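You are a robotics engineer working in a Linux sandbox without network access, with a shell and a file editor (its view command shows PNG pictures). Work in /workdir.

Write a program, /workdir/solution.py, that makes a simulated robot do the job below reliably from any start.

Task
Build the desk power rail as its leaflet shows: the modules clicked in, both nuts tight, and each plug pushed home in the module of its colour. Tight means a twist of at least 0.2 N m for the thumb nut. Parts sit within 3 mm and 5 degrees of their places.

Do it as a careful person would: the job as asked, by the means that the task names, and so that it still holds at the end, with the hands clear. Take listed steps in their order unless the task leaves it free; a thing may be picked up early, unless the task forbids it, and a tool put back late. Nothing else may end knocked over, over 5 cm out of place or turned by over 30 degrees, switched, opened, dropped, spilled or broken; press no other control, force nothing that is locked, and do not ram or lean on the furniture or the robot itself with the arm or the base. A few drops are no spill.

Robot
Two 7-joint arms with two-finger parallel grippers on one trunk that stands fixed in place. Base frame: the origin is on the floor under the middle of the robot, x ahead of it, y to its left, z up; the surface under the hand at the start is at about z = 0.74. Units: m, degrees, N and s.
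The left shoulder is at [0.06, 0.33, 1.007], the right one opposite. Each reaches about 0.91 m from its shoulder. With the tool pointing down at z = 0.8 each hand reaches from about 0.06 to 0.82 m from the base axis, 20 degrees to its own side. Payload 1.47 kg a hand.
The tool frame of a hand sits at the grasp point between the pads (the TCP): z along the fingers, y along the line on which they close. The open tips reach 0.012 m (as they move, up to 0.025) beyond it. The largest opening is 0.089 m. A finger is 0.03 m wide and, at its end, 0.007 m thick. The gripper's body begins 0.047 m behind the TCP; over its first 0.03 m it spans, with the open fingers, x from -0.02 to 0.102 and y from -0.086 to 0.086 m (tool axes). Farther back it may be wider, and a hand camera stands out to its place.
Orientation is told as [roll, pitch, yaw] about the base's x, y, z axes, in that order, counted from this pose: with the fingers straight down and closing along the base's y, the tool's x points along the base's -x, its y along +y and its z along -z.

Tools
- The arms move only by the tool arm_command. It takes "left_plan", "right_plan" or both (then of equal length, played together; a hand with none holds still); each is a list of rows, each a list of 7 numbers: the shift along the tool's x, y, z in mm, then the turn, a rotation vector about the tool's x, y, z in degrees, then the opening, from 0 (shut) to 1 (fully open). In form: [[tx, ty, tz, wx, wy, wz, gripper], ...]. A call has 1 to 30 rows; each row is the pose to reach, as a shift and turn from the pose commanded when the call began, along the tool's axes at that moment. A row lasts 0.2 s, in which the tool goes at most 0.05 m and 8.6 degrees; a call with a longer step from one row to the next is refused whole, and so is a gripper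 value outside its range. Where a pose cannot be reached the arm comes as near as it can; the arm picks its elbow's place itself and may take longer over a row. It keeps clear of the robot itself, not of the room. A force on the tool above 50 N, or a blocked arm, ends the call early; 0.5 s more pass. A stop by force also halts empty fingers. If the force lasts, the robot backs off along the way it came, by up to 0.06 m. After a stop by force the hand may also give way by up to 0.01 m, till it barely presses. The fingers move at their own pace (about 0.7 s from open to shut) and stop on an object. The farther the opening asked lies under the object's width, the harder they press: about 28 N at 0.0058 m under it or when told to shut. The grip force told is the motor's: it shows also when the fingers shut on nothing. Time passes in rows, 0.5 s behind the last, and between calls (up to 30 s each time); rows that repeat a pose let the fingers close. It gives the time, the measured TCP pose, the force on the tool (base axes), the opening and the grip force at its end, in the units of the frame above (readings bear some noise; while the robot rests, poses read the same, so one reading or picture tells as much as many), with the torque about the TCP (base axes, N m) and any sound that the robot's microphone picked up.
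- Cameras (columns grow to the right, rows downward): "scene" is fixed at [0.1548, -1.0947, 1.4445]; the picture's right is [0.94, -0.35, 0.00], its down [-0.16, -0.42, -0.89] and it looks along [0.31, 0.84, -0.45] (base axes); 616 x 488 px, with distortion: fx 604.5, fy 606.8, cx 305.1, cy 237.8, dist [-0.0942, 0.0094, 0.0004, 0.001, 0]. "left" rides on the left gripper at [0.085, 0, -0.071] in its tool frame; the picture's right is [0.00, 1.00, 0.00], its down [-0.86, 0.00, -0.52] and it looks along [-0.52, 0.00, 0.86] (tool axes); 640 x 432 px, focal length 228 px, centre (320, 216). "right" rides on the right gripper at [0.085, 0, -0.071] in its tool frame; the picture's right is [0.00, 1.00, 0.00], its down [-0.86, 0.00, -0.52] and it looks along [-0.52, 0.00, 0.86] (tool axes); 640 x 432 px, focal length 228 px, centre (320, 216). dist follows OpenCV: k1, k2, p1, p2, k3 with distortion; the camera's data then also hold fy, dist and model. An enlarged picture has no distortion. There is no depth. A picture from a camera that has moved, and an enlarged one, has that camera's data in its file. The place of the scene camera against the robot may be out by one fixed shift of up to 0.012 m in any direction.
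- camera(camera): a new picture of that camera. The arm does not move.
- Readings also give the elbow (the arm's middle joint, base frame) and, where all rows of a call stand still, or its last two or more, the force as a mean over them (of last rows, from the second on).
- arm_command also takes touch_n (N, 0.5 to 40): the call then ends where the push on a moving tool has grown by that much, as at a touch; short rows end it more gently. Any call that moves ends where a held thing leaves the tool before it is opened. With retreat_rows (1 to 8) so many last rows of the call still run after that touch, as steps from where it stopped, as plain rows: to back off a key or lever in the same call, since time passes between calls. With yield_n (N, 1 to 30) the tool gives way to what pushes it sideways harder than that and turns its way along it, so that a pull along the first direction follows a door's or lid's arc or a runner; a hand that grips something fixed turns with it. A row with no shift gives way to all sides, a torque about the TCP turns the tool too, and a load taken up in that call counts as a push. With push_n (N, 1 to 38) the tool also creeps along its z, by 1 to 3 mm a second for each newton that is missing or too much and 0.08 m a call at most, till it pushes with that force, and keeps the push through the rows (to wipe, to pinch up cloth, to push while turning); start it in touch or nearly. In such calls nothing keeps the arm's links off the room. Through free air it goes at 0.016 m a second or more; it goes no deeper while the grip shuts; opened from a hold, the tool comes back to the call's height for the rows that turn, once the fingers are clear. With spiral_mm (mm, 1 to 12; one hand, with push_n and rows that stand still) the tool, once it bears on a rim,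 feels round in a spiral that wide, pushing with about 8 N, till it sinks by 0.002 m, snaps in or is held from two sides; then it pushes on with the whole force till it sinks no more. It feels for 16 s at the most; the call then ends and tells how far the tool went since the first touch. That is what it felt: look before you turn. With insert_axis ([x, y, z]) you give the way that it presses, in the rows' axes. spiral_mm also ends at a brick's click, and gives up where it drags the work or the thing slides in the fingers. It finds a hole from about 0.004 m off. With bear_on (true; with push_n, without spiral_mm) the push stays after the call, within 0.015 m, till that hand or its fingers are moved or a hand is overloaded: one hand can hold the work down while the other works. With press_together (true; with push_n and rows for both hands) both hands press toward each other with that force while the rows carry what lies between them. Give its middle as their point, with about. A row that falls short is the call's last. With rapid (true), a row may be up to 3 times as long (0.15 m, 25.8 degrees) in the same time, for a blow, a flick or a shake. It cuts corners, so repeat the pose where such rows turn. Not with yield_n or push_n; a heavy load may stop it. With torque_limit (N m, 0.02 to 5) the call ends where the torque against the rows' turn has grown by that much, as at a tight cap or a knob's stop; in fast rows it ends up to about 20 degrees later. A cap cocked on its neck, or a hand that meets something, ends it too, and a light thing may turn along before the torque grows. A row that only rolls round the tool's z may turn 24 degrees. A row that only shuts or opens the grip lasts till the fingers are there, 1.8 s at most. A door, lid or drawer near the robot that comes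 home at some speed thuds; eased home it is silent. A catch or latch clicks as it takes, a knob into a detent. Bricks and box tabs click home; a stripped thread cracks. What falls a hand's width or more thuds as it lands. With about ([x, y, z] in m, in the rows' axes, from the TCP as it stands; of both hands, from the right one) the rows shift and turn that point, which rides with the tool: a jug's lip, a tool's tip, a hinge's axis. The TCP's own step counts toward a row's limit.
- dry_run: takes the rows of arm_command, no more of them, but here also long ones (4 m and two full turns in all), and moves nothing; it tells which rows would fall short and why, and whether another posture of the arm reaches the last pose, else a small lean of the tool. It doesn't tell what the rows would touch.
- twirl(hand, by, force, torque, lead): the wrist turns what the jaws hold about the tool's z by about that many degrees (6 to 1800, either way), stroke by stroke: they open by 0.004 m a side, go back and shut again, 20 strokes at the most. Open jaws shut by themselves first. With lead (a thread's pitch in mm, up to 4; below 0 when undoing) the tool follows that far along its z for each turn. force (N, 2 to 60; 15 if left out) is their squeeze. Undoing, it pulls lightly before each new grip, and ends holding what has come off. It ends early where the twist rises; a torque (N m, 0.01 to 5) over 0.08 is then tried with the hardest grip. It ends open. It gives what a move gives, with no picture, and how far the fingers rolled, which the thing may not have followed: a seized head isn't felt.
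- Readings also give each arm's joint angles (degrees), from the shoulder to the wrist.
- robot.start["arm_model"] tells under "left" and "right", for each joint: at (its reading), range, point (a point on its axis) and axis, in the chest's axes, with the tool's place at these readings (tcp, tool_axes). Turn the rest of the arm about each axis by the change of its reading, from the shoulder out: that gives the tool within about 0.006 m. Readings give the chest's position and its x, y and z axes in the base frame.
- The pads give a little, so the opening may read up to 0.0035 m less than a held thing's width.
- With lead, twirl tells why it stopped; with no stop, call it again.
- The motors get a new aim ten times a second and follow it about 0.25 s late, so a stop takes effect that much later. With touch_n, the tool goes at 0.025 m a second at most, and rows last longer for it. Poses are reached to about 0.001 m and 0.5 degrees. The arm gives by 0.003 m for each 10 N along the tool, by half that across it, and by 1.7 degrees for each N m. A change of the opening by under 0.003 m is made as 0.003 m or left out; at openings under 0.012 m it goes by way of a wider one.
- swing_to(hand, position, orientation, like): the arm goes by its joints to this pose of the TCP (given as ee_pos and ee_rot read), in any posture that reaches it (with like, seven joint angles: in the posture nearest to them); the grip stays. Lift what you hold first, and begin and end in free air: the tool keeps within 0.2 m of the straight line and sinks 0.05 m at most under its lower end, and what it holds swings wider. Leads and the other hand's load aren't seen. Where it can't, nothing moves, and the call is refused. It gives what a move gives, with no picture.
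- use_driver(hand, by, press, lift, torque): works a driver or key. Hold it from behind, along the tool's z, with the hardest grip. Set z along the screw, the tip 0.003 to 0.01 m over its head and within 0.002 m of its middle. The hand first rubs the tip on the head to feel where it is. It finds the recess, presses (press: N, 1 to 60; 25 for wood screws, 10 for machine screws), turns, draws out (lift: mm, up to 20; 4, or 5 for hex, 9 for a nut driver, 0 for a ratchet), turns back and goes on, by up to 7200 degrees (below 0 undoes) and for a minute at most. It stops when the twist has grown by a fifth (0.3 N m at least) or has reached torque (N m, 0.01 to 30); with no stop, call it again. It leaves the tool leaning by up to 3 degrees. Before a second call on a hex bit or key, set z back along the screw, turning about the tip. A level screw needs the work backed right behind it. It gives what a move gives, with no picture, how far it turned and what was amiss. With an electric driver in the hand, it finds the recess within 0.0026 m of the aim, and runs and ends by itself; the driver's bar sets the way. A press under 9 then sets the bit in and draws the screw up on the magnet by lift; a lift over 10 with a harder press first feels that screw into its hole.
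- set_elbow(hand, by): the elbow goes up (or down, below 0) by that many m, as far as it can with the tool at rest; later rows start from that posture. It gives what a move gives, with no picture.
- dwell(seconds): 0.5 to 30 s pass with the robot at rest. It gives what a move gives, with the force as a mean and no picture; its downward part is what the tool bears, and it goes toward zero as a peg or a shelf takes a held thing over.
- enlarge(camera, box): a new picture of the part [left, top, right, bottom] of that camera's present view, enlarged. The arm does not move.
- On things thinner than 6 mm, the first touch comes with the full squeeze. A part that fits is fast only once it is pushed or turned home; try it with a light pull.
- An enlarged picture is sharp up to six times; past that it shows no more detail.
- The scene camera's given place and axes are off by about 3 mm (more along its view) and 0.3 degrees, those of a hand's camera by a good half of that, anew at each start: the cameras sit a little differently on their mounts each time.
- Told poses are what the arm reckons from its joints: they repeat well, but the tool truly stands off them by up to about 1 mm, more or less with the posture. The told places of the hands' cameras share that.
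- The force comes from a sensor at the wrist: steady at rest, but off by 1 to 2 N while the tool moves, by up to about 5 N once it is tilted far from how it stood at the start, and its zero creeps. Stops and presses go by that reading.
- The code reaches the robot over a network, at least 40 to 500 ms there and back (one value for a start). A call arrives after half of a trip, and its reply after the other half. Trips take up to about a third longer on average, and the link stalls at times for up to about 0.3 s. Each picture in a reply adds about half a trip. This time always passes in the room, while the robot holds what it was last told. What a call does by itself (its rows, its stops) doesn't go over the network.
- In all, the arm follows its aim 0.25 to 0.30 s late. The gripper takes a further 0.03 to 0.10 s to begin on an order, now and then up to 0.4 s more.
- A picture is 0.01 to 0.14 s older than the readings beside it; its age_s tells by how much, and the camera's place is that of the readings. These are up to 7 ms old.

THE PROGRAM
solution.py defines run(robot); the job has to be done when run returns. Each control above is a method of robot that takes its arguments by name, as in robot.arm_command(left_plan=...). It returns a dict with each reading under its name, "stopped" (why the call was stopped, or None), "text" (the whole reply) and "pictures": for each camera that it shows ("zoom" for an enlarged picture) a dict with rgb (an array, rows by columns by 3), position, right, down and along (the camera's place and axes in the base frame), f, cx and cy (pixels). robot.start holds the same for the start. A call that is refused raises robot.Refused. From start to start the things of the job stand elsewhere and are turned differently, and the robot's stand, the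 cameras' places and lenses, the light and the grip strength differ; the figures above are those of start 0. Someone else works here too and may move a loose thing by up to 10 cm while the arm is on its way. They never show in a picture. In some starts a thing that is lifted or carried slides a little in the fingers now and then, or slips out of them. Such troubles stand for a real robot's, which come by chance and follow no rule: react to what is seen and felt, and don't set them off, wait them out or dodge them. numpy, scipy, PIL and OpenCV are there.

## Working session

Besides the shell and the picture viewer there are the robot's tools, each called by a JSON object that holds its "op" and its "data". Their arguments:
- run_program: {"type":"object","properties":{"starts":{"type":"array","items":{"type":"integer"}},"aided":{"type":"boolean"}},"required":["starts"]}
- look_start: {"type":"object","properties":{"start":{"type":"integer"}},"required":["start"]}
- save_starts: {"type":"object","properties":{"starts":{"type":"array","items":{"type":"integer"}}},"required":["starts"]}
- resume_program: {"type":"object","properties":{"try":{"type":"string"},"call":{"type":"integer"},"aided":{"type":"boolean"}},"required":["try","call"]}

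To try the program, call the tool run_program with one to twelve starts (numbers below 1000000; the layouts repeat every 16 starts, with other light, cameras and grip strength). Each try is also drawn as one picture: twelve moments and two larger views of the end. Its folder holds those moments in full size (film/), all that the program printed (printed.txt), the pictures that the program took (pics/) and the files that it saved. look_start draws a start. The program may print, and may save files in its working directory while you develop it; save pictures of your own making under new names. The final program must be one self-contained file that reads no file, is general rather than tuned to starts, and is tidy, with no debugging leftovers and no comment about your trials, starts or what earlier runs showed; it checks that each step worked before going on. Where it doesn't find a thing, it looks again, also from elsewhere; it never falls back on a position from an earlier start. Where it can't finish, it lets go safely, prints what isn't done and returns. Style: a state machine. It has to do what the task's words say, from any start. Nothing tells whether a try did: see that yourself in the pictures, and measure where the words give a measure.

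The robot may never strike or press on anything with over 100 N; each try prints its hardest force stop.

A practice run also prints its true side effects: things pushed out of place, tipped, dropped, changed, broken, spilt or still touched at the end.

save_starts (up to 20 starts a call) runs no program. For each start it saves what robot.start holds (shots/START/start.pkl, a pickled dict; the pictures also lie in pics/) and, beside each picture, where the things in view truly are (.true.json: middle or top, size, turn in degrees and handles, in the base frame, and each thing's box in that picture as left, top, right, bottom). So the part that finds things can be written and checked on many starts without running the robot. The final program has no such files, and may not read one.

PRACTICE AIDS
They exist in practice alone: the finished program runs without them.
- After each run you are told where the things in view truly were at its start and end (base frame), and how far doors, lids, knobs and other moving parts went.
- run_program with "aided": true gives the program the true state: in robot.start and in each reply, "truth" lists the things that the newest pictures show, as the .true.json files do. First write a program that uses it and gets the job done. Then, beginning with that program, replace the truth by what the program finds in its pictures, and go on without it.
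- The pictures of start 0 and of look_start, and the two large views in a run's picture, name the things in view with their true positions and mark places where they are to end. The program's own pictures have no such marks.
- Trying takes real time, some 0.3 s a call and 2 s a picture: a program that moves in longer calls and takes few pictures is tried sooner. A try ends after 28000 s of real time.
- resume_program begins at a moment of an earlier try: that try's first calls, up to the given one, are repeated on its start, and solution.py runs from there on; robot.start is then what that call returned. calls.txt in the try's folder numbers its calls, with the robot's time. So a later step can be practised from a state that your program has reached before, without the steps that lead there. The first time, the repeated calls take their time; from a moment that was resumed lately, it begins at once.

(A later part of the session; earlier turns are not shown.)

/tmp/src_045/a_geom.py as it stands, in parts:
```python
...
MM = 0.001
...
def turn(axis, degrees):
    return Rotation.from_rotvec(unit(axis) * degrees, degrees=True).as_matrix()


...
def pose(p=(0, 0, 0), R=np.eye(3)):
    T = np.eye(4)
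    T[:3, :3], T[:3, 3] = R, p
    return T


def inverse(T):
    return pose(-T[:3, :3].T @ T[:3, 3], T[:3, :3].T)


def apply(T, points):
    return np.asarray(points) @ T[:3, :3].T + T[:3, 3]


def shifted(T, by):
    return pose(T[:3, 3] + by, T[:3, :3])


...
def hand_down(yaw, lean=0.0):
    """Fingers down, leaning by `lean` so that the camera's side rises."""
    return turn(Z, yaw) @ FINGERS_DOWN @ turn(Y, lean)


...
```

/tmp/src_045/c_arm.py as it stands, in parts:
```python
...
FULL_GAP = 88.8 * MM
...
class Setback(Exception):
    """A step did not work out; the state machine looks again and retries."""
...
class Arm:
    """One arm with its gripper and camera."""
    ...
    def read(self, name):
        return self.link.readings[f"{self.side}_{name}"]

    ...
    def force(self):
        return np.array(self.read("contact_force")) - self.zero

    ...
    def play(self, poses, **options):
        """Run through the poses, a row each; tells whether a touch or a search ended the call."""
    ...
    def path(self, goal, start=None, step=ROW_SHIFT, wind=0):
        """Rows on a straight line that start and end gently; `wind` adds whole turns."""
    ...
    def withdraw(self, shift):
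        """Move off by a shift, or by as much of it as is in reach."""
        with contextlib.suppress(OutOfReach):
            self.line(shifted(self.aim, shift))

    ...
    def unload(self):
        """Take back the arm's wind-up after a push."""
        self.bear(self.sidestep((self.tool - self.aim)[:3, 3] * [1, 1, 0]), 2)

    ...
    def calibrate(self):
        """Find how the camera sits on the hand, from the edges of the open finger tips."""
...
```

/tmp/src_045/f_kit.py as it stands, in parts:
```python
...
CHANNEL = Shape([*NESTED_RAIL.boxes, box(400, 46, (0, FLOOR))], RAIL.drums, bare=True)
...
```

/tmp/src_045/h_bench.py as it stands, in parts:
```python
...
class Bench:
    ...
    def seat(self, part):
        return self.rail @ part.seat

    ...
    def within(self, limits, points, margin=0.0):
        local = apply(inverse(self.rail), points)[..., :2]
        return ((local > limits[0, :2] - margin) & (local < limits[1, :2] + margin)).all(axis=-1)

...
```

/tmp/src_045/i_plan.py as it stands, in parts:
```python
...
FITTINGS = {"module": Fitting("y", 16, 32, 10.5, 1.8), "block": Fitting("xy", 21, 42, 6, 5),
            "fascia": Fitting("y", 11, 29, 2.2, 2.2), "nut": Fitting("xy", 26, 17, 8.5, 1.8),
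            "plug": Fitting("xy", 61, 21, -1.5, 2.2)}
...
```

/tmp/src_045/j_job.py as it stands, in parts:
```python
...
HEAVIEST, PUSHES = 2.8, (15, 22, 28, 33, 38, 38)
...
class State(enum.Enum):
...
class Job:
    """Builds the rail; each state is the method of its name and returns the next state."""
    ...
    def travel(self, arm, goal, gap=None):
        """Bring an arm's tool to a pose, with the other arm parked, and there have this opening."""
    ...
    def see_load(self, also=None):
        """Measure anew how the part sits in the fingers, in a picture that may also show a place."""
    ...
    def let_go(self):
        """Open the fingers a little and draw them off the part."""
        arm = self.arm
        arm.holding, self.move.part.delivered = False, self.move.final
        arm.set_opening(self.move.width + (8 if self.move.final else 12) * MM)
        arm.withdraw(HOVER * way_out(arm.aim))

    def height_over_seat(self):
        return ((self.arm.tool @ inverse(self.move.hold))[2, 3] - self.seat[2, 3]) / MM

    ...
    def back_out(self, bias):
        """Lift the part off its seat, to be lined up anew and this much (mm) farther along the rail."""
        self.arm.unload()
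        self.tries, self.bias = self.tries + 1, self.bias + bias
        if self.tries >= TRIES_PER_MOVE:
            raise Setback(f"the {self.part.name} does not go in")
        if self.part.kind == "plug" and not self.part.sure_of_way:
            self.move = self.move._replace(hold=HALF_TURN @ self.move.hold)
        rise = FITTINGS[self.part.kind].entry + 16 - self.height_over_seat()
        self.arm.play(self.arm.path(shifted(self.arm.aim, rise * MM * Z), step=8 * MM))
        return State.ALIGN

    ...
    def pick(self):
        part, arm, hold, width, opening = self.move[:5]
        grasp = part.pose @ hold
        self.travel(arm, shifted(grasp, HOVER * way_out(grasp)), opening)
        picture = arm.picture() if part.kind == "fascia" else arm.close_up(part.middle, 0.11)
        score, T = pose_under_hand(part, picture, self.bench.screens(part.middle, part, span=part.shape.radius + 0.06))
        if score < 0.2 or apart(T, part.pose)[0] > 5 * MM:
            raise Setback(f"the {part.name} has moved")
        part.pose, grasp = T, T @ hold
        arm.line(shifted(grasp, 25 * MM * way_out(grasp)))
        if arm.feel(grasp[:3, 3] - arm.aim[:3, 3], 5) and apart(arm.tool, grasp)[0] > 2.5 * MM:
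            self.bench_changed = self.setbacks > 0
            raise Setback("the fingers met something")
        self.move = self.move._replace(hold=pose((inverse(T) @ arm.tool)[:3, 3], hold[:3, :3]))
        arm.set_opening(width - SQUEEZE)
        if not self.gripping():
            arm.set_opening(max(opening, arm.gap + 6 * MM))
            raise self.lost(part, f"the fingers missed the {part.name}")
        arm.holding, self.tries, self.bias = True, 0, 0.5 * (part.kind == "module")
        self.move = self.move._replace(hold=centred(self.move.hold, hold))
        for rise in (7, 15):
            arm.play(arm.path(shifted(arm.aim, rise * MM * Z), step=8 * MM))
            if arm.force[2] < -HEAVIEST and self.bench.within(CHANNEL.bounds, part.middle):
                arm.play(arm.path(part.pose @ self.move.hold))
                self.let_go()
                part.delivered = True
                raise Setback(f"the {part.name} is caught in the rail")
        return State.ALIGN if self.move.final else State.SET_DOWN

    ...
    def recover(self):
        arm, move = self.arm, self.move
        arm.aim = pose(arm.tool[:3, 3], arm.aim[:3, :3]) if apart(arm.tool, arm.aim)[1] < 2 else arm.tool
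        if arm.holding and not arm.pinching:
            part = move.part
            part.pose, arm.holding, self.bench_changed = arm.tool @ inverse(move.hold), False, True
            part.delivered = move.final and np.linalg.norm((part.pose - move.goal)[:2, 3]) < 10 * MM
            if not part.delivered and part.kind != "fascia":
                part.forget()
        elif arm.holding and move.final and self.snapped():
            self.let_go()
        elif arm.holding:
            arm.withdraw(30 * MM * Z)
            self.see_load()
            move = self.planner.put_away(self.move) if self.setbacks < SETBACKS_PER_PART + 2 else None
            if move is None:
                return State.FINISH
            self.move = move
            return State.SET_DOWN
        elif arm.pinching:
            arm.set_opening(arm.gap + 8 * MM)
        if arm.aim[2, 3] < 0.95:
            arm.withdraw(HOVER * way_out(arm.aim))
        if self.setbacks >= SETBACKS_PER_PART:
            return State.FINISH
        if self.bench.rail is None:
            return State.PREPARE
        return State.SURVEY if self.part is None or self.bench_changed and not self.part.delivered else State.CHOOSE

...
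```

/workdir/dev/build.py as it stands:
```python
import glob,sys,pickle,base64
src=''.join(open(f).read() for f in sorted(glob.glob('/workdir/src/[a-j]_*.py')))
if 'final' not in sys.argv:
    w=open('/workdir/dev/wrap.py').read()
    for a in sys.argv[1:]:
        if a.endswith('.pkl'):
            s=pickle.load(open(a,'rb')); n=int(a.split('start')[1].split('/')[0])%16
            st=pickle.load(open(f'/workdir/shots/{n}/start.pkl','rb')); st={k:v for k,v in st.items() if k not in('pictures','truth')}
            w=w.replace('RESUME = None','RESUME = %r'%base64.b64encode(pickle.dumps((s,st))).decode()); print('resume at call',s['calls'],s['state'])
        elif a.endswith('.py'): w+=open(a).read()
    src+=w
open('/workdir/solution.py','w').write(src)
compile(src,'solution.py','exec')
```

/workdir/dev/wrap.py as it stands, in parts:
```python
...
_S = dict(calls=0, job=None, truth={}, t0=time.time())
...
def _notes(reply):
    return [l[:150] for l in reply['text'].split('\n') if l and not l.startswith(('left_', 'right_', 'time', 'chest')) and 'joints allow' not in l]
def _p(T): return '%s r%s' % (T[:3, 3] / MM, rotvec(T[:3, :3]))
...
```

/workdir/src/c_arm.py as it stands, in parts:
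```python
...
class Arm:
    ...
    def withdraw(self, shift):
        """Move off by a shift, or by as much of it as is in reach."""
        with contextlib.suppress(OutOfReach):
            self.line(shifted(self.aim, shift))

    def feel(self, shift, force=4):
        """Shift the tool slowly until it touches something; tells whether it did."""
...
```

```bash
cd /workdir && cp /tmp/solution_045.py solution.py; grep -l "passed its limit" runs/*/log.txt | tr '\n' ' '; for f in runs/027_start23[01]/log.txt; do echo; echo $f; grep -B7 -A4 "#.*passed its limit" $f | cut -c1-230 | sed -E 's/ J \[[^]]*\]//'; done
```

```text
runs/012_start33/log.txt runs/012_start37/log.txt runs/014_start40/log.txt runs/021_start60/log.txt 
runs/027_start23[01]/log.txtgrep: runs/027_start23[01]/log.txt: No such file or directory
```

```bash
cd /workdir && grep -n "def within" -A5 src/h_bench.py && python3 - <<'E'
def sub(f,a,b):
    s=open(f).read(); assert s.count(a)==1,(f,a,s.count(a)); open(f,'w').write(s.replace(a,b))
j='src/j_job.py'
sub(j,'''    def height_over_seat(self):
''','''    def lift_off(self, height):
        """Raise the part (mm), out of the rail with a light pull first; one that holds there is left in it."""
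        arm, part, start = self.arm, self.move.part, self.arm.aim
        in_rail = self.bench.within(CHANNEL.bounds, apply(start @ inverse(self.move.hold), part.shape.middle))
        for rise in (4, 8, height) if in_rail else (height,):
            arm.play(arm.path(shifted(start, rise * MM * Z), step=8 * MM))
            if in_rail and arm.force[2] < -HEAVIEST:
                arm.play(arm.path(start, step=8 * MM))
                arm.unload()
                part.pose = arm.tool @ inverse(self.move.hold)
                self.let_go()
                part.delivered = True
                raise Setback(f"the {part.name} is caught in the rail")

    def height_over_seat(self):
''')
sub(j,'''        rise = FITTINGS[self.part.kind].entry + 16 - self.height_over_seat()
        self.arm.play(self.arm.path(shifted(self.arm.aim, rise * MM * Z), step=8 * MM))
''','''        self.lift_off(FITTINGS[self.part.kind].entry + 16 - self.height_over_seat())
''')
sub(j,'''        for rise in (7, 15):
            arm.play(arm.path(shifted(arm.aim, rise * MM * Z), step=8 * MM))
            if arm.force[2] < -HEAVIEST and self.bench.within(CHANNEL.bounds, part.middle):
                arm.play(arm.path(part.pose @ self.move.hold))
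                self.let_go()
                part.delivered = True
                raise Setback(f"the {part.name} is caught in the rail")
''','''        self.lift_off(22)
''')
sub(j,'''            arm.withdraw(30 * MM * Z)
            self.see_load()
''','''            with contextlib.suppress(OutOfReach):
                self.lift_off(30)
            self.see_load()
''')
E
cat > dev/x_ups.py <<'E'

_r0 = _restore
def _restore(job, s):
    _r0(job, s)
    b = job.bench; b.rail = pose([0.5803, 0.015, 0.7577], turn(Z, -90))
    for p in b.parts: p.pose = None; p.placed = p.delivered = p.fast = False
    for p in b.parts[:3]: p.pose = b.seat(p); p.placed = p.delivered = p.fast = True
    part = job.part = b.parts[3]; part.pose = pose([0.51, 0.24, 0.758])
    for a in job.arms: a.aim = a.tool; a.told_mounts = []; a.zero = np.zeros(3)
    job.seat = b.seat(part); job.setbacks = 1; job.bench_changed = False; job.presses = 0
    job.move = job.move._replace(part=part, goal=job.seat, hold=inverse(job.seat) @ job.arm.tool)
    return State.RECOVER
_ve = Job.verify
def _verify(self):
    if 'cal' not in _S:
        _S['cal'] = 1
        for arm in self.arms:
            self.travel(arm, pose([0.32, arm.sign * 0.1, 0.86], hand_down(180, 10)), FULL_GAP); arm.calibrate()
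    return _ve(self)
Job.verify = _verify
_ch = Job.choose
def _choose(self):
    if self.bench.parts[3].placed: return State.FINISH
    return _ch(self)
Job.choose = _choose
E
python3 dev/build.py runs/043_start255/s0116_INSERT.pkl dev/x_ups.py
```

```text
81:    def within(self, limits, points, margin=0.0):
82-        local = apply(inverse(self.rail), points)[..., :2]
83-        return ((local > limits[0, :2] - margin) & (local < limits[1, :2] + margin)).all(axis=-1)
84-
85-    def sight_rail(self, place, pictures, loose=(), along=2.0, reach=0.09):
86-        """The rail's pose as these pictures show it round a place; gives (score, pose)."""
resume at call 116 INSERT
```

{"op": "resume_program", "data": {"try": "045_start266", "call": 321}}

```text
start 266: the program ran to its end; ended at 737 s after 33 calls; force stops 1, the hardest at 50 N; side effects: none; picture: runs/049_start266/film.png
truly, at the start (base frame, m): end block middle [0.598, -0.226, 0.769], turned -99.0 degrees; end block middle [0.766, -0.07, 0.769], turned 73.0 degrees; rail fascia middle [0.675, 0.015, 0.763], turned -90.0 degrees; switch module middle [0.763, 0.074, 0.774], turned 135.0 degrees; white socket module middle [0.484, 0.322, 0.763], turned 79.0 degrees; white socket module middle [0.747, 0.401, 0.772], turned 50.0 degrees; red socket module middle [0.51, 0.24, 0.772], turned 113.0 degrees; blank module middle [0.656, -0.35, 0.769], turned 126.0 degrees; usb module middle [0.468, -0.357, 0.751], turned -156.0 degrees; phone module middle [0.751, -0.427, 0.751], turned -97.0 degrees; network module middle [0.579, -0.364, 0.769], turned -95.0 degrees; audio module middle [0.512, -0.308, 0.769], turned -165.0 degrees; video module middle [0.585, -0.283, 0.769],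 turned 106.0 degrees; thumb nut middle [0.666, -0.281, 0.765], turned 51.0 degrees; thumb nut middle [0.808, -0.262, 0.765], turned 38.0 degrees; red charger middle [0.76, 0.315, 0.787], turned -90.0 degrees
truly, at the end (base frame, m): end block middle [0.598, -0.226, 0.769], turned -99.0 degrees; end block middle [0.766, -0.07, 0.769], turned 73.0 degrees; rail fascia middle [0.675, 0.015, 0.763], turned -90.0 degrees; switch module middle [0.58, 0.153, 0.78], turned 90.0 degrees; white socket module middle [0.58, 0.061, 0.777], turned -90.0 degrees; white socket module middle [0.58, 0.107, 0.777], turned 90.0 degrees; red socket module middle [0.58, 0.015, 0.778], turned -90.0 degrees; blank module middle [0.656, -0.35, 0.769], turned 135.0 degrees; usb module middle [0.468, -0.357, 0.751], turned -156.0 degrees; phone module middle [0.751, -0.427, 0.751], turned -97.0 degrees; network module middle [0.579, -0.364, 0.769], turned -96.0 degrees; audio module middle [0.512, -0.308, 0.769], turned -165.0 degrees; video module middle [0.585, -0.283, 0.769], turned 111.0 degrees; thumb nut middle [0.666, -0.281, 0.765], turned 51.0 degrees; thumb nut middle [0.808, -0.262, 0.765], turned 38.0 degrees; red charger middle [0.76, 0.315, 0.787], turned -90.0 degrees
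Setback with the red socket module, could not free the hand after a setback: the red socket module is caught in the rail.
Not done (could not free the hand after a setback: the red socket module is caught in the rail): blank module, usb module, phone module, network module, audio module, video module, first end block, second end block, fascia, first thumb nut, second thumb nut, red charger, usb stick, network tester, video stick.
```

```bash
cd /workdir && grep -v "survey\|examine\|picture\|sight_rail" runs/049_start266/log.txt | sed -E 's/ J \[[^]]*\]//' | awk '/^VERIFY/{v=1} /^(PRESS|RECOVER)/{v=0} !(v && /^    #/)' | cut -c1-170 | head -60
```

```text
RECOVER red socket module  call 116 t682 real 8
    #117 t683 l arm2  [579.6  20.8 806.8] [-1.5, 5.9, 89.7] F [2.3, -2.4, -6.8] gap 44.9/27 ['stops so far: 1, the hardest at 50 N']
    #118 t684 l arm2  [579.7  20.9 806.8] [-1.5, 5.9, 89.7] F [-1.3, -1.3, -0.4] gap 44.9/27 ['stops so far: 1, the hardest at 50 N']
    #119 t685 l arm5 {'push_n': 2} [579.7  20.8 806.8] [-1.5, 5.9, 89.7] F [-1.3, -0.4, 2.2] gap 44.9/28 ['stops so far: 1, the hardest at 50 N']
    #120 t686 l arm1  [579.8  20.9 805.9] [-1.5, 5.9, 89.7] F [0.0, 0.2, -0.5] gap 52.8/0 ['stops so far: 1, the hardest at 50 N']
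    #121 t688 l arm6  [578.8  20.6 851.4] [-1.5, 5.9, 89.7] F [0.0, 0.2, -0.6] gap 52.8/0 ['stops so far: 1, the hardest at 50 N']
  !!SETBACK RECOVER red socket module the red socket module is caught in the rail
RECOVER red socket module  call 121 t688 real 24
    #122 t690 l arm6  [577.7  21.1 896. ] [-1.5, 5.9, 89.7] F [0.0, 0.2, -0.6] gap 52.8/0 ['stops so far: 1, the hardest at 50 N']
CHOOSE red socket module  call 122 t690 real 25
    #123 t694 l arm17  [319.1 100.1 860.4] [-0.2, 9.9, -180.0] F [0.0, 0.1, -0.4] gap 52.8/0 ['stops so far: 1, the hardest at 50 N']
    #124 t695 l arm1  [320.1  99.1 860.1] [-0.3, 9.9, 180.0] F [-0.1, 0.2, -0.4] gap 88.8/0 ['stops so far: 1, the hardest at 50 N']
  calibrate True [-1.1 -0.5  1.4] r[-0.  0.  0.]
    #127 t699 l arm14  [360.  420.3 999.6] [0.1, -0.2, 180.0] F [0.0, 0.5, -0.6] gap 88.8/0 ['stops so far: 1, the hardest at 50 N']
    #128 t702 r arm14  [319.6 -99.2 860.5] [0.0, 9.7, 179.9] F [-0.3, -0.3, 0.0] gap 88.8/0 ['stops so far: 1, the hardest at 50 N']
  calibrate True [-0.1  0.8  0.3] r[-0. -0. -0.]
VERIFY red socket module  call 130 t702 real 37
  offset_from_seat [1.8 0.2 1.5] r[ 0.8 -4.6 -0.3]
PRESS red socket module  call 135 t712 real 46
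    #136 t715 l arm8  [581.1  16.5 831.5] [0.1, 0.0, 179.9] F [0.2, 0.4, -0.6] gap 27.6/0 ['stops so far: 1, the hardest at 50 N']
    #137 t717 l arm5 {'touch_n': 4} [580.1  15.6 817.7] [0.2, 0.0, 179.9] F [0.1, 0.0, 0.1] gap 28.1/0 ['stops so far: 1, the hardest at 50 N', 'stopped in row 5 (left ha
    #138 t719 l arm5 {'push_n': 6} [580.2  16.  817.7] [0.3, 0.2, 179.9] F [0.8, -0.6, 4.6] gap 28.1/0 ['stops so far: 1, the hardest at 50 N']
    #139 t720 l arm5 {'push_n': 6} [580.2  16.8 817.7] [0.7, 0.3, 179.9] F [0.3, -2.5, 5.3] gap 28.3/2 ['stops so far: 1, the hardest at 50 N']
    #140 t722 l arm5 {'push_n': 15} [579.7  16.9 817.3] [0.7, 0.7, 179.8] F [-1.0, -1.1, 14.6] gap 28.3/1 ['heard: snap', 'stops so far: 1, the hardest at 50 N']
    #141 t723 l arm5 {'push_n': 22} [579.6  16.7 816.4] [0.8, 0.8, 179.8] F [-2.1, 0.8, 23.1] gap 28.8/3 ['stops so far: 1, the hardest at 50 N']
    #142 t725 l arm5 {'push_n': 2} [579.9  16.4 816.9] [0.2, 0.2, 179.8] F [-1.1, 0.8, 3.1] gap 27.6/0 ['stops so far: 1, the hardest at 50 N']
    #143 t727 l arm6  [579.5  16.5 860. ] [0.1, 0.1, 179.9] F [0.1, 0.5, -0.6] gap 27.6/0 ['stops so far: 1, the hardest at 50 N']
VERIFY red socket module  call 143 t727 real 75
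  offset_from_seat [ 1.3 -0.   0.5] r[ 0.5 -1.5 -0.1]
FINISH red socket module  call 148 t733 real 81
END could not free the hand after a setback: the red socket module is caught in the rail ['blank module', 'usb module', 'phone module', 'network module', 'audio module', 
```

```bash
cd /workdir && sed -i "s/not l.startswith(('left_', 'right_', 'time', 'chest'))/not l.startswith(('left_', 'right_', 'time', 'chest', 'stops so far'))/" dev/wrap.py && cat > dev/x_inject.py <<'E'

# practice of the recovery: the program's own moves are broken off at random
_play = Arm.play
def _broken(self, poses, **options):
    job = _S['job']
    if 'rng' not in _S: _S['rng'] = np.random.default_rng(int(abs(self.link.robot.start['left_ee_pos'][1]) * 1e4)); _S['inj'] = collections.Counter()
    rng = _S['rng']
    if poses and _S['inj'][job.part] < 2 and rng.random() < (0.06 if options else 0.03) and not all(p.placed for p in job.bench.parts):
        _S['inj'][job.part] += 1
        snapped = self.link.snapped
        _play(self, poses[:1 + int(rng.random() * len(poses))], **options)
        self.aim, self.arrivals = self.tool, 0
        raise Setback('INJ')
    return _play(self, poses, **options)
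Arm.play = _broken
_print = print
def print(*a, **k):
    if 'file' in k or not str(a[0]).endswith('INJ.'): _print(*a, **k)
E
python3 dev/build.py dev/x_inject.py
```

```text
(no output)
```

{"op": "run_program", "data": {"starts": [272,273,274,275,276,277,278,282]}}

```text
start 272: the program ran to its end; ended at 2702 s after 994 calls; force stops 0; side effects: none; picture: runs/050_start272/film.png
truly, at the start (base frame, m): end block middle [0.526, -0.182, 0.769], turned 132.0 degrees; end block middle [0.743, -0.161, 0.769], turned 17.0 degrees; rail fascia middle [0.625, 0.065, 0.763], turned -90.0 degrees; switch module middle [0.688, 0.444, 0.774], turned 78.0 degrees; white socket module middle [0.605, 0.445, 0.772], turned 3.0 degrees; white socket module middle [0.705, 0.105, 0.772], turned -58.0 degrees; red socket module middle [0.462, 0.286, 0.772], turned -161.0 degrees; blank module middle [0.693, -0.338, 0.763], turned -90.0 degrees; usb module middle [0.43, -0.219, 0.759], turned -172.0 degrees; phone module middle [0.596, -0.378, 0.751], turned -3.0 degrees; network module middle [0.746, -0.322, 0.769], turned -105.0 degrees; audio module middle [0.593, -0.247, 0.769], turned 88.0 degrees; video module middle [0.522, -0.285, 0.769], turned 66.0 degrees; thumb nut middle [0.681, -0.211, 0.765], turned 28.0 degrees; thumb nut middle [0.755, -0.257, 0.765], turned 51.0 degrees; red charger middle [0.71, 0.365, 0.787], turned -90.0 degrees
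truly, at the end (base frame, m): end block middle [0.53, -0.116, 0.774], turned -90.0 degrees; rail fascia middle [0.529, 0.066, 0.782], turned -90.0 degrees; switch module middle [0.529, 0.203, 0.779], turned -90.0 degrees; white socket module middle [0.529, 0.157, 0.777], turned 90.0 degrees; white socket module middle [0.529, 0.111, 0.777], turned 90.0 degrees; red socket module middle [0.529, 0.065, 0.777], turned -90.0 degrees; blank module middle [0.53, 0.03, 0.777], turned 90.0 degrees; usb module middle [0.53, 0.007, 0.777], turned -90.0 degrees; phone module middle [0.53, -0.016, 0.777], turned -90.0 degrees; network module middle [0.53, -0.039, 0.777], turned -90.0 degrees; audio module middle [0.53, -0.062, 0.777], turned -90.0 degrees; video module middle [0.53, -0.085, 0.777], turned -90.0 degrees; thumb nut middle [0.529, 0.246, 0.795], turned 83.0 degrees; thumb nut middle [0.53, -0.116, 0.795], turned 165.0 degrees; red charger middle [0.529, 0.065, 0.8], turned -90.0 degrees; orange usb stick middle [0.53, 0.007, 0.8], turned -90.0 degrees
Setback with the switch module, could not take the part: the switch module has moved.
Setback with the switch module, could not take the part: the fingers met something.
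Setback with the first white socket module, could not free the hand after a setback: the first white socket module is caught in the rail.
The power rail is built.

start 273: the program ran to its end; ended at 2288 s after 992 calls; force stops 0; side effects: none; picture: runs/050_start273/film.png
truly, at the start (base frame, m): end block middle [0.75, -0.197, 0.769], turned -22.0 degrees; end block middle [0.731, -0.086, 0.769], turned 47.0 degrees; rail fascia middle [0.625, -0.085, 0.763], turned -90.0 degrees; switch module middle [0.597, 0.241, 0.774], turned 164.0 degrees; white socket module middle [0.671, 0.301, 0.772], turned 81.0 degrees; white socket module middle [0.458, 0.118, 0.772], turned 167.0 degrees; red socket module middle [0.696, -0.011, 0.772], turned -45.0 degrees; blank module middle [0.458, -0.411, 0.769], turned 171.0 degrees; usb module middle [0.747, -0.513, 0.754], turned -113.0 degrees; phone module middle [0.417, -0.358, 0.754], turned -150.0 degrees; network module middle [0.51, -0.34, 0.772], turned -90.0 degrees; audio module middle [0.509, -0.452, 0.769], turned 179.0 degrees; video module middle [0.733, -0.345, 0.769], turned -57.0 degrees; thumb nut middle [0.65, -0.389, 0.765], turned -40.0 degrees; thumb nut middle [0.664, -0.468, 0.765], turned 21.0 degrees; red charger middle [0.71, 0.215, 0.787], turned -90.0 degrees
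truly, at the end (base frame, m): end block middle [0.53, -0.266, 0.774], turned 90.0 degrees; end block middle [0.53, 0.096, 0.774], turned -90.0 degrees; rail fascia middle [0.53, -0.085, 0.782], turned -90.0 degrees; switch module middle [0.53, 0.053, 0.779], turned -90.0 degrees; white socket module middle [0.53, 0.008, 0.777], turned 90.0 degrees; white socket module middle [0.53, -0.039, 0.777], turned 90.0 degrees; red socket module middle [0.53, -0.085, 0.777], turned -90.0 degrees; blank module middle [0.53, -0.12, 0.777], turned -90.0 degrees; usb module middle [0.53, -0.142, 0.777], turned -90.0 degrees; phone module middle [0.53, -0.166, 0.777], turned -90.0 degrees; network module middle [0.53, -0.188, 0.777], turned -90.0 degrees; audio module middle [0.53, -0.212, 0.777], turned -90.0 degrees; video module middle [0.529, -0.234, 0.777], turned -90.0 degrees; thumb nut middle [0.53, 0.096, 0.795], turned 67.0 degrees; thumb nut middle [0.529, -0.266, 0.795], turned 126.0 degrees; red charger middle [0.529, -0.085, 0.8], turned -90.0 degrees
Setback with the blank module, could not free the hand after a setback: the blank module is caught in the rail.
The power rail is built.

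start 274: the program ran to its end; ended at 2287 s after 989 calls; force stops 0; side effects: none; picture: runs/050_start274/film.png
truly, at the start (base frame, m): end block middle [0.743, 0.013, 0.769], turned -54.0 degrees; end block middle [0.733, -0.198, 0.769], turned -120.0 degrees; rail fascia middle [0.625, 0.015, 0.763], turned -90.0 degrees; switch module middle [0.486, 0.293, 0.774], turned -159.0 degrees; white socket module middle [0.522, 0.401, 0.772], turned 127.0 degrees; white socket module middle [0.606, 0.275, 0.772], turned 104.0 degrees; red socket module middle [0.437, 0.07, 0.764], turned 7.0 degrees; blank module middle [0.46, -0.391, 0.751], turned 77.0 degrees; usb module middle [0.6, -0.372, 0.769], turned -68.0 degrees; phone module middle [0.649, -0.242, 0.769], turned 174.0 degrees; network module middle [0.518, -0.437, 0.751], turned 21.0 degrees; audio module middle [0.681, 0.06, 0.769], turned 172.0 degrees; video module middle [0.554, -0.317, 0.769], turned -114.0 degrees; thumb nut middle [0.415, -0.273, 0.747], turned -44.0 degrees; thumb nut middle [0.735, -0.368, 0.765], turned 76.0 degrees; red charger middle [0.71, 0.315, 0.787], turned -90.0 degrees
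truly, at the end (base frame, m): end block middle [0.529, -0.165, 0.774], turned -90.0 degrees; rail fascia middle [0.528, 0.016, 0.782], turned -90.0 degrees; switch module middle [0.529, 0.153, 0.779], turned 90.0 degrees; white socket module middle [0.529, 0.107, 0.777], turned -90.0 degrees; white socket module middle [0.529, 0.061, 0.777], turned -90.0 degrees; red socket module middle [0.529, 0.015, 0.777], turned -90.0 degrees; blank module middle [0.529, -0.019, 0.777], turned 90.0 degrees; usb module middle [0.529, -0.042, 0.777], turned -90.0 degrees; phone module middle [0.529, -0.065, 0.777], turned -90.0 degrees; network module middle [0.529, -0.088, 0.777], turned -90.0 degrees; audio module middle [0.529, -0.111, 0.777], turned -90.0 degrees; video module middle [0.529, -0.134, 0.777], turned -90.0 degrees; thumb nut middle [0.529, 0.197, 0.795], turned 38.0 degrees; thumb nut middle [0.529, -0.165, 0.795], turned -178.0 degrees; red charger middle [0.528, 0.015, 0.8], turned -90.0 degrees; orange usb stick middle [0.529, -0.042, 0.8], turned -90.0 degrees
Setback with the phone module, could not take the part: the phone module has moved.
Setback with the phone module, could not look closely at the part: the phone module is not where it was seen.
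Setback with the video module, could not free the hand after a setback: the video module is caught in the rail.
Setback with the network tester, could not free the hand after a setback: the network tester is caught in the rail.
The power rail is built.

start 275: the program ran to its end; ended at 2352 s after 994 calls; force stops 0; side effects: none; picture: runs/050_start275/film.png
truly, at the start (base frame, m): end block middle [0.751, -0.136, 0.769], turned 144.0 degrees; end block middle [0.737, -0.013, 0.769], turned 70.0 degrees; rail fascia middle [0.625, 0.065, 0.763], turned -90.0 degrees; switch module middle [0.485, 0.408, 0.774], turned 89.0 degrees; white socket module middle [0.68, 0.425, 0.772], turned -104.0 degrees; white socket module middle [0.611, 0.31, 0.772], turned -34.0 degrees; red socket module middle [0.7, 0.133, 0.772], turned -56.0 degrees; blank module middle [0.59, -0.246, 0.769], turned -152.0 degrees; usb module middle [0.659, -0.303, 0.769], turned 31.0 degrees; phone module middle [0.751, -0.339, 0.763], turned -90.0 degrees; network module middle [0.51, -0.19, 0.772], turned -90.0 degrees; audio module middle [0.6, -0.19, 0.772], turned -90.0 degrees; video module middle [0.488, -0.315, 0.769], turned -98.0 degrees; thumb nut middle [0.651, -0.205, 0.765], turned 180.0 degrees; thumb nut middle [0.746, -0.228, 0.765], turned 135.0 degrees; red charger middle [0.71, 0.365, 0.787], turned -90.0 degrees
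truly, at the end (base frame, m): end block middle [0.529, -0.117, 0.774], turned -90.0 degrees; rail fascia middle [0.529, 0.064, 0.782], turned -90.0 degrees; white socket module middle [0.529, 0.156, 0.777], turned 90.0 degrees; white socket module middle [0.529, 0.11, 0.777], turned 90.0 degrees; red socket module middle [0.529, 0.064, 0.777], turned -90.0 degrees; blank module middle [0.529, 0.029, 0.777], turned 90.0 degrees; usb module middle [0.529, 0.007, 0.777], turned -90.0 degrees; phone module middle [0.529, -0.017, 0.777], turned -90.0 degrees; network module middle [0.529, -0.039, 0.777], turned -90.0 degrees; audio module middle [0.529, -0.062, 0.777], turned -90.0 degrees; video module middle [0.529, -0.085, 0.777], turned -90.0 degrees; thumb nut middle [0.529, -0.117, 0.795], turned -120.0 degrees; orange usb stick middle [0.529, 0.007, 0.8], turned -90.0 degrees; blue network tester middle [0.529, -0.039, 0.8], turned -90.0 degrees; purple video stick middle [0.529, -0.085, 0.806], turned -90.0 degrees; table bin middle [0.535, -0.565, 0.783], turned 90.0 degrees
Setback with the second white socket module, could not take the part: the part slipped from the fingers.
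Setback with the red charger, could not look closely at the part: the red charger is not where it was seen.
The power rail is built.

start 276: the program ran to its end; ended at 2602 s after 1065 calls; force stops 1, the hardest at 50 N; side effects: none; picture: runs/050_start276/film.png
truly, at the start (base frame, m): end block middle [0.749, -0.14, 0.769], turned 14.0 degrees; end block middle [0.705, -0.245, 0.769], turned -90.0 degrees; rail fascia middle [0.625, -0.035, 0.763], turned -90.0 degrees; switch module middle [0.628, 0.242, 0.774], turned -118.0 degrees; white socket module middle [0.43, 0.192, 0.762], turned 79.0 degrees; white socket module middle [0.574, 0.354, 0.772], turned -12.0 degrees; red socket module middle [0.7, 0.041, 0.772], turned -72.0 degrees; blank module middle [0.463, -0.34, 0.769], turned 179.0 degrees; usb module middle [0.683, -0.335, 0.769], turned 39.0 degrees; phone module middle [0.736, -0.405, 0.769], turned -36.0 degrees; network module middle [0.6, -0.442, 0.751], turned -97.0 degrees; audio module middle [0.573, -0.356, 0.769], turned -70.0 degrees; video module middle [0.456, -0.399, 0.769], turned 171.0 degrees; thumb nut middle [0.733, -0.348, 0.765], turned 5.0 degrees; thumb nut middle [0.761, -0.23, 0.765], turned -1.0 degrees; red charger middle [0.71, 0.265, 0.787], turned -90.0 degrees
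truly, at the end (base frame, m): end block middle [0.53, 0.146, 0.774], turned -90.0 degrees; end block middle [0.53, -0.216, 0.774], turned 90.0 degrees; rail fascia middle [0.529, -0.036, 0.782], turned -90.0 degrees; switch module middle [0.53, 0.103, 0.779], turned -90.0 degrees; white socket module middle [0.53, 0.011, 0.777], turned 90.0 degrees; white socket module middle [0.53, 0.056, 0.777], turned 90.0 degrees; red socket module middle [0.529, -0.036, 0.777], turned -90.0 degrees; blank module middle [0.529, -0.07, 0.777], turned -90.0 degrees; usb module middle [0.529, -0.093, 0.777], turned -90.0 degrees; phone module middle [0.529, -0.116, 0.777], turned -90.0 degrees; network module middle [0.529, -0.139, 0.777], turned -90.0 degrees; audio module middle [0.529, -0.162, 0.777], turned -90.0 degrees; video module middle [0.529, -0.185, 0.777], turned -90.0 degrees; thumb nut middle [0.529, -0.216, 0.795], turned 110.0 degrees; thumb nut middle [0.53, 0.146, 0.795], turned 28.0 degrees; red charger middle [0.529, -0.036, 0.8], turned -90.0 degrees
Setback with the second white socket module, could not take the part: the second white socket module has moved.
Setback with the second white socket module, could not look closely at the part: the second white socket module is not where it was seen.
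Setback with the network module, could not press the part home with the finger tips: stopped in row 5 (right hand): the force on the tool passed its limit at 50 N (the readings are from after the stop); the commanded pose is now the measured one.
Setback with the audio module, could not line the part up over its seat: the part slipped from the fingers.
Setback with the first thumb nut, could not line the part up over its seat: the part slipped from the fingers.
The power rail is built.

start 277: the program ran to its end; ended at 2521 s after 1077 calls; force stops 0; side effects: none; picture: runs/050_start277/film.png
truly, at the start (base frame, m): end block middle [0.725, -0.024, 0.769], turned -3.0 degrees; end block middle [0.699, 0.086, 0.769], turned 159.0 degrees; rail fascia middle [0.625, 0.115, 0.763], turned -90.0 degrees; switch module middle [0.491, 0.378, 0.774], turned 31.0 degrees; white socket module middle [0.609, 0.385, 0.772], turned -7.0 degrees; white socket module middle [0.487, 0.535, 0.763], turned -99.0 degrees; red socket module middle [0.695, 0.473, 0.772], turned -137.0 degrees; blank module middle [0.51, -0.195, 0.772], turned -90.0 degrees; usb module middle [0.701, -0.292, 0.761], turned -90.0 degrees; phone module middle [0.584, -0.228, 0.769], turned -146.0 degrees; network module middle [0.432, -0.17, 0.76], turned -177.0 degrees; audio module middle [0.651, -0.147, 0.769], turned -144.0 degrees; video module middle [0.504, -0.156, 0.769], turned 104.0 degrees; thumb nut middle [0.739, -0.167, 0.765], turned 8.0 degrees; thumb nut middle [0.734, -0.215, 0.765], turned 24.0 degrees; red charger middle [0.71, 0.415, 0.787], turned -90.0 degrees
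truly, at the end (base frame, m): end block middle [0.529, -0.066, 0.774], turned 90.0 degrees; rail fascia middle [0.529, 0.114, 0.782], turned -90.0 degrees; white socket module middle [0.529, 0.16, 0.777], turned -90.0 degrees; white socket module middle [0.529, 0.206, 0.777], turned 90.0 degrees; red socket module middle [0.529, 0.114, 0.777], turned -90.0 degrees; blank module middle [0.529, 0.08, 0.777], turned -90.0 degrees; usb module middle [0.529, 0.057, 0.777], turned -90.0 degrees; phone module middle [0.529, 0.034, 0.777], turned -90.0 degrees; network module middle [0.529, 0.011, 0.777], turned -90.0 degrees; audio module middle [0.529, -0.012, 0.777], turned -90.0 degrees; video module middle [0.529, -0.035, 0.777], turned -90.0 degrees; thumb nut middle [0.529, -0.066, 0.795], turned 148.0 degrees; orange usb stick middle [0.529, 0.057, 0.8], turned -90.0 degrees; blue network tester middle [0.529, 0.011, 0.8], turned -90.0 degrees; purple video stick middle [0.529, -0.035, 0.807], turned -90.0 degrees; lever middle [0.415, -0.617, 0.777], turned -90.0 degrees
The power rail is built.

start 278: the program ran to its end; ended at 3081 s after 1300 calls; force stops 0; side effects: none; picture: runs/050_start278/film.png
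truly, at the start (base frame, m): end block middle [0.743, -0.209, 0.769], turned 166.0 degrees; end block middle [0.707, -0.28, 0.769], turned -11.0 degrees; rail fascia middle [0.61, -0.111, 0.763], turned -87.0 degrees; switch module middle [0.52, 0.227, 0.774], turned 150.0 degrees; white socket module middle [0.684, 0.336, 0.763], turned -82.0 degrees; white socket module middle [0.458, 0.133, 0.772], turned 19.0 degrees; red socket module middle [0.456, -0.044, 0.772], turned -36.0 degrees; blank module middle [0.508, -0.49, 0.762], turned -90.0 degrees; usb module middle [0.392, -0.331, 0.751], turned 170.0 degrees; phone module middle [0.685, -0.467, 0.769], turned -104.0 degrees; network module middle [0.742, -0.469, 0.769], turned -92.0 degrees; audio module middle [0.746, -0.396, 0.769], turned -33.0 degrees; video module middle [0.444, -0.492, 0.751], turned -150.0 degrees; thumb nut middle [0.567, -0.359, 0.765], turned 93.0 degrees; thumb nut middle [0.616, -0.41, 0.765], turned -2.0 degrees; red charger middle [0.71, 0.215, 0.787], turned -90.0 degrees
truly, at the end (base frame, m): end block middle [0.529, 0.097, 0.774], turned 90.0 degrees; end block middle [0.529, -0.266, 0.774], turned -90.0 degrees; rail fascia middle [0.529, -0.084, 0.782], turned -90.0 degrees; switch module middle [0.529, 0.054, 0.779], turned -90.0 degrees; white socket module middle [0.529, 0.008, 0.777], turned 90.0 degrees; white socket module middle [0.529, -0.038, 0.777], turned 90.0 degrees; red socket module middle [0.529, -0.084, 0.777], turned -90.0 degrees; blank module middle [0.529, -0.118, 0.777], turned 90.0 degrees; usb module middle [0.529, -0.142, 0.777], turned -90.0 degrees; phone module middle [0.529, -0.165, 0.777], turned -90.0 degrees; network module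 middle [0.529, -0.188, 0.777], turned -90.0 degrees; audio module middle [0.529, -0.211, 0.777], turned -90.0 degrees; video module middle [0.529, -0.233, 0.777], turned -90.0 degrees; thumb nut middle [0.529, 0.097, 0.795], turned -159.0 degrees; thumb nut middle [0.529, -0.265, 0.795], turned 102.0 degrees; red charger middle [0.529, -0.084, 0.8], turned -90.0 degrees
Setback with the switch module, could not take the part: the switch module has moved.
Setback with the switch module, could not look closely at the part: the switch module is not where it was seen.
Setback with the second end block, could not set the part on the table for a better grasp: the part slipped from the fingers.
Setback with the video stick, could not press the part home with the finger tips: the video stick is not under the fingers.
The power rail is built.

start 282: the program ran to its end; ended at 2985 s after 1204 calls; force stops 0; side effects: none; picture: runs/050_start282/film.png
truly, at the start (base frame, m): end block middle [0.598, -0.226, 0.769], turned -99.0 degrees; end block middle [0.766, -0.07, 0.769], turned 73.0 degrees; rail fascia middle [0.675, 0.015, 0.763], turned -90.0 degrees; switch module middle [0.763, 0.074, 0.774], turned 136.0 degrees; white socket module middle [0.484, 0.322, 0.763], turned 79.0 degrees; white socket module middle [0.747, 0.401, 0.772], turned 50.0 degrees; red socket module middle [0.51, 0.24, 0.772], turned 114.0 degrees; blank module middle [0.656, -0.35, 0.769], turned 126.0 degrees; usb module middle [0.468, -0.357, 0.751], turned -156.0 degrees; phone module middle [0.751, -0.427, 0.751], turned -97.0 degrees; network module middle [0.579, -0.364, 0.769], turned -95.0 degrees; audio module middle [0.512, -0.307, 0.769],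 turned -165.0 degrees; video module middle [0.585, -0.283, 0.769], turned 106.0 degrees; thumb nut middle [0.666, -0.281, 0.765], turned 51.0 degrees; thumb nut middle [0.808, -0.262, 0.765], turned 38.0 degrees; red charger middle [0.76, 0.315, 0.787], turned -90.0 degrees
truly, at the end (base frame, m): end block middle [0.579, -0.166, 0.774], turned 90.0 degrees; rail fascia middle [0.579, 0.014, 0.782], turned -90.0 degrees; switch module middle [0.579, 0.153, 0.779], turned 90.0 degrees; white socket module middle [0.579, 0.061, 0.777], turned -90.0 degrees; white socket module middle [0.579, 0.107, 0.777], turned 90.0 degrees; red socket module middle [0.579, 0.015, 0.777], turned -90.0 degrees; blank module middle [0.579, -0.02, 0.777], turned -90.0 degrees; usb module middle [0.579, -0.042, 0.777], turned -90.0 degrees; phone module middle [0.579, -0.065, 0.777], turned -90.0 degrees; network module middle [0.579, -0.088, 0.777], turned -90.0 degrees; audio module middle [0.579, -0.112, 0.777], turned -90.0 degrees; video module middle [0.579, -0.135, 0.777], turned -90.0 degrees; thumb nut middle [0.579, -0.166, 0.795], turned -79.0 degrees; thumb nut middle [0.579, 0.196, 0.795], turned -94.0 degrees; red charger middle [0.58, 0.015, 0.8], turned -90.0 degrees; orange usb stick middle [0.579, -0.042, 0.8], turned -90.0 degrees
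Setback with the switch module, could not take the part: the switch module has moved.
Setback with the switch module, could not look closely at the part: the switch module is not where it was seen.
Setback with the switch module, could not line the part up over its seat: the part slipped from the fingers.
Setback with the audio module, could not free the hand after a setback: the audio module is caught in the rail.
Setback with the video module, could not line the part up over its seat: the part slipped from the fingers.
The power rail is built.
```

```bash
cd /workdir; cat runs/050_*/log.txt | grep "SETBACK.*INJ" | awk '{print $2}' | sort | uniq -c | tr '\n' ' '; echo; f=runs/050_start275/log.txt; grep -B8 -A7 "SETBACK PICK second white socket module the part slipped" $f | sed -E 's/ J \[[^]]*\]//' | cut -c1-170; echo ------; f=runs/050_start278/log.txt;  grep -v "^    #\|survey\|sight_rail\|^CHOOSE" $f | grep -B14 -A12 "not under the fingers" | head -27 | cut -c1-130; echo -----;  f=runs/050_start276/log.txt; grep -B10 -A2 "SETBACK PRESS network module stopped" $f | sed -E 's/ J \[[^]]*\]//' | cut -c1-150
```

```text
     16 ALIGN       2 FIND_RAIL      37 INSERT      38 LOCATE      44 PICK       1 PREPARE       6 RECOVER       8 SET_DOWN       6 SURVEY       2 TIGHTEN      12 VERIFY 
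PICK second white socket module  call 132 t278 real 414
    #133 t286 l arm23  [609.5 310.1 840.2] [0.2, 0.0, -34.1] F [0.3, 0.1, -0.3] gap 58.9/0 
    #134 picture
  pose_under_hand 0.68 moved [-0.1 -0.2  0.2]
    #135 t288 l arm4  [609.3 310.6 820.2] [0.2, 0.0, -34.2] F [0.1, 0.2, 0.2] gap 58.9/0 
    #136 t290 l arm6 {'touch_n': 5} [609.2 310.7 794.7] [0.2, 0.0, -34.1] F [0.1, 0.0, -0.2] gap 58.9/0 
    #137 t292 l arm1  [608.8 309.9 795.1] [0.2, 0.0, -34.1] F [0.1, 0.4, -0.2] gap 44.8/22 
    #138 t294 l arm5  [609.6 310.2 817.5] [0.2, 0.0, -34.1] F [-0.1, 0.2, -0.2] gap 35.8/0 ['stopped in row 5 (left hand): the held thing left the tool']
  !!SETBACK PICK second white socket module the part slipped from the fingers
RECOVER second white socket module  call 138 t294 real 430
    #139 t296 l arm6  [609.3 309.9 862.3] [0.2, 0.0, -34.1] F [0.0, 0.3, -0.1] gap 35.8/0 
SURVEY second white socket module  call 139 t296 real 431
    #140 t300 l arm14  [ 590.4   70.9 1008.2] [0.1, 15.0, -90.1] F [0.2, -0.1, -0.1] gap 35.8/0 
    #141 t301 l arm1  [ 590.4   70.7 1008.2] [0.1, 15.0, -90.1] F [0.4, 0.0, -0.1] gap 89.0/0 
    #142 picture
    #143 t304 l arm9  [ 589.3  210.9 1007.5] [0.1, 15.0, -90.1] F [0.4, -0.1, -0.1] gap 89.0/0 
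------
ALIGN video stick  call 1211 t2878 real 4054
  held_pose 0.76 shift(tool) [1.  0.  2.8] r[-0.  -0.4  0. ]
  held_pose 0.95 shift(tool) [-0.  -0.   0.1] r[-0. -0. -0.]
INSERT video stick  call 1216 t2888 real 4074
  height_over_seat 21.5
  height_over_seat 7.1
  height_over_seat 7.1
  height_over_seat 7.1
  height_over_seat 7.1
  height_over_seat 5.3
  height_over_seat 5.3
VERIFY video stick  call 1234 t2942 real 4207
  offset_from_seat [ 0.9 -1.3  5. ] r[ 0.4  7.8 -0. ]
PRESS video stick  call 1239 t2951 real 4216
  !!SETBACK PRESS video stick the video stick is not under the fingers
RECOVER video stick  call 1241 t2957 real 4219
  !!SETBACK RECOVER video stick INJ
RECOVER video stick  call 1242 t2959 real 4221
SURVEY video stick  call 1243 t2961 real 4222
  examine video stick 0.55 [ 526.9 -232.9  801.9] tilt 66
  examine video stick 0.55 [ 526.9 -232.9  801.9] tilt 66
  examine video stick 0.55 [ 526.9 -232.9  801.9] tilt 66
LOCATE video stick  call 1265 t3005 real 4257
  examine video stick 0.49 [ 526.9 -233.8  802.3] tilt 67
  located [ 526.9 -233.8  802.3] tilt 67 head -90 False
PLAN video stick  call 1270 t3017 real 4269
  move video stick right final w26 lean 57>10 goal [ 529.5 -233.4  791.8] r[  0.    0.  -90.2]
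-----
  offset_from_seat [ 0.3 -0.1  4.1] r[0.  2.4 0.1]
PRESS network module  call 483 t1027 real 1328
    #484 t1031 r arm9  [ 529.6 -139.3  833.7] [-0.1, 0.1, 179.8] F [-0.7, 0.9, 0.3] gap 0.0/19 
    #485 t1032 r arm5 {'touch_n': 4} [ 529.8 -139.1  820.1] [-0.1, 0.2, 179.9] F [-0.7, 0.8, 0.9] gap 0.0/19 ['stopped in row 5 (right hand): the forc
    #486 t1034 r arm5 {'push_n': 6} [ 529.6 -139.1  820.2] [-0.2, 0.4, 179.9] F [0.5, 0.7, 4.9] gap 0.0/22 
    #487 t1036 r arm5 {'push_n': 6} [ 529.6 -139.4  820.2] [-0.2, 0.4, 179.9] F [0.1, 1.5, 5.0] gap 0.0/19 
    #488 t1038 r arm5 {'push_n': 15} [ 529.5 -139.3  820.1] [-0.3, 0.6, 179.9] F [-1.3, 0.7, 15.3] gap 0.0/22 
    #489 t1040 r arm5 {'push_n': 22} [ 529.3 -139.1  819.9] [-0.3, 0.8, 179.9] F [-3.3, -0.1, 22.4] gap 0.0/22 
    #490 t1042 r arm5 {'push_n': 28} [ 528.9 -138.9  819.5] [-0.3, 1.3, 179.9] F [-2.7, -0.4, 28.6] gap 0.0/22 
    #491 t1044 r arm5 {'push_n': 33} [ 528.4 -139.8  816.1] [-0.7, 1.4, 179.8] F [-2.2, 0.0, 2.4] gap 0.0/19 ['heard: snap', 'stopped in row 5 (right 
  !!SETBACK PRESS network module stopped in row 5 (right hand): the force on the tool passed its limit at 50 N (the readings are from after the stop);
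RECOVER network module  call 491 t1044 real 1366
    #492 t1046 r arm6  [ 528.5 -139.6  861.7] [-0.7, 1.5, 179.8] F [-0.9, 0.6, 0.7] gap 0.0/19 
```

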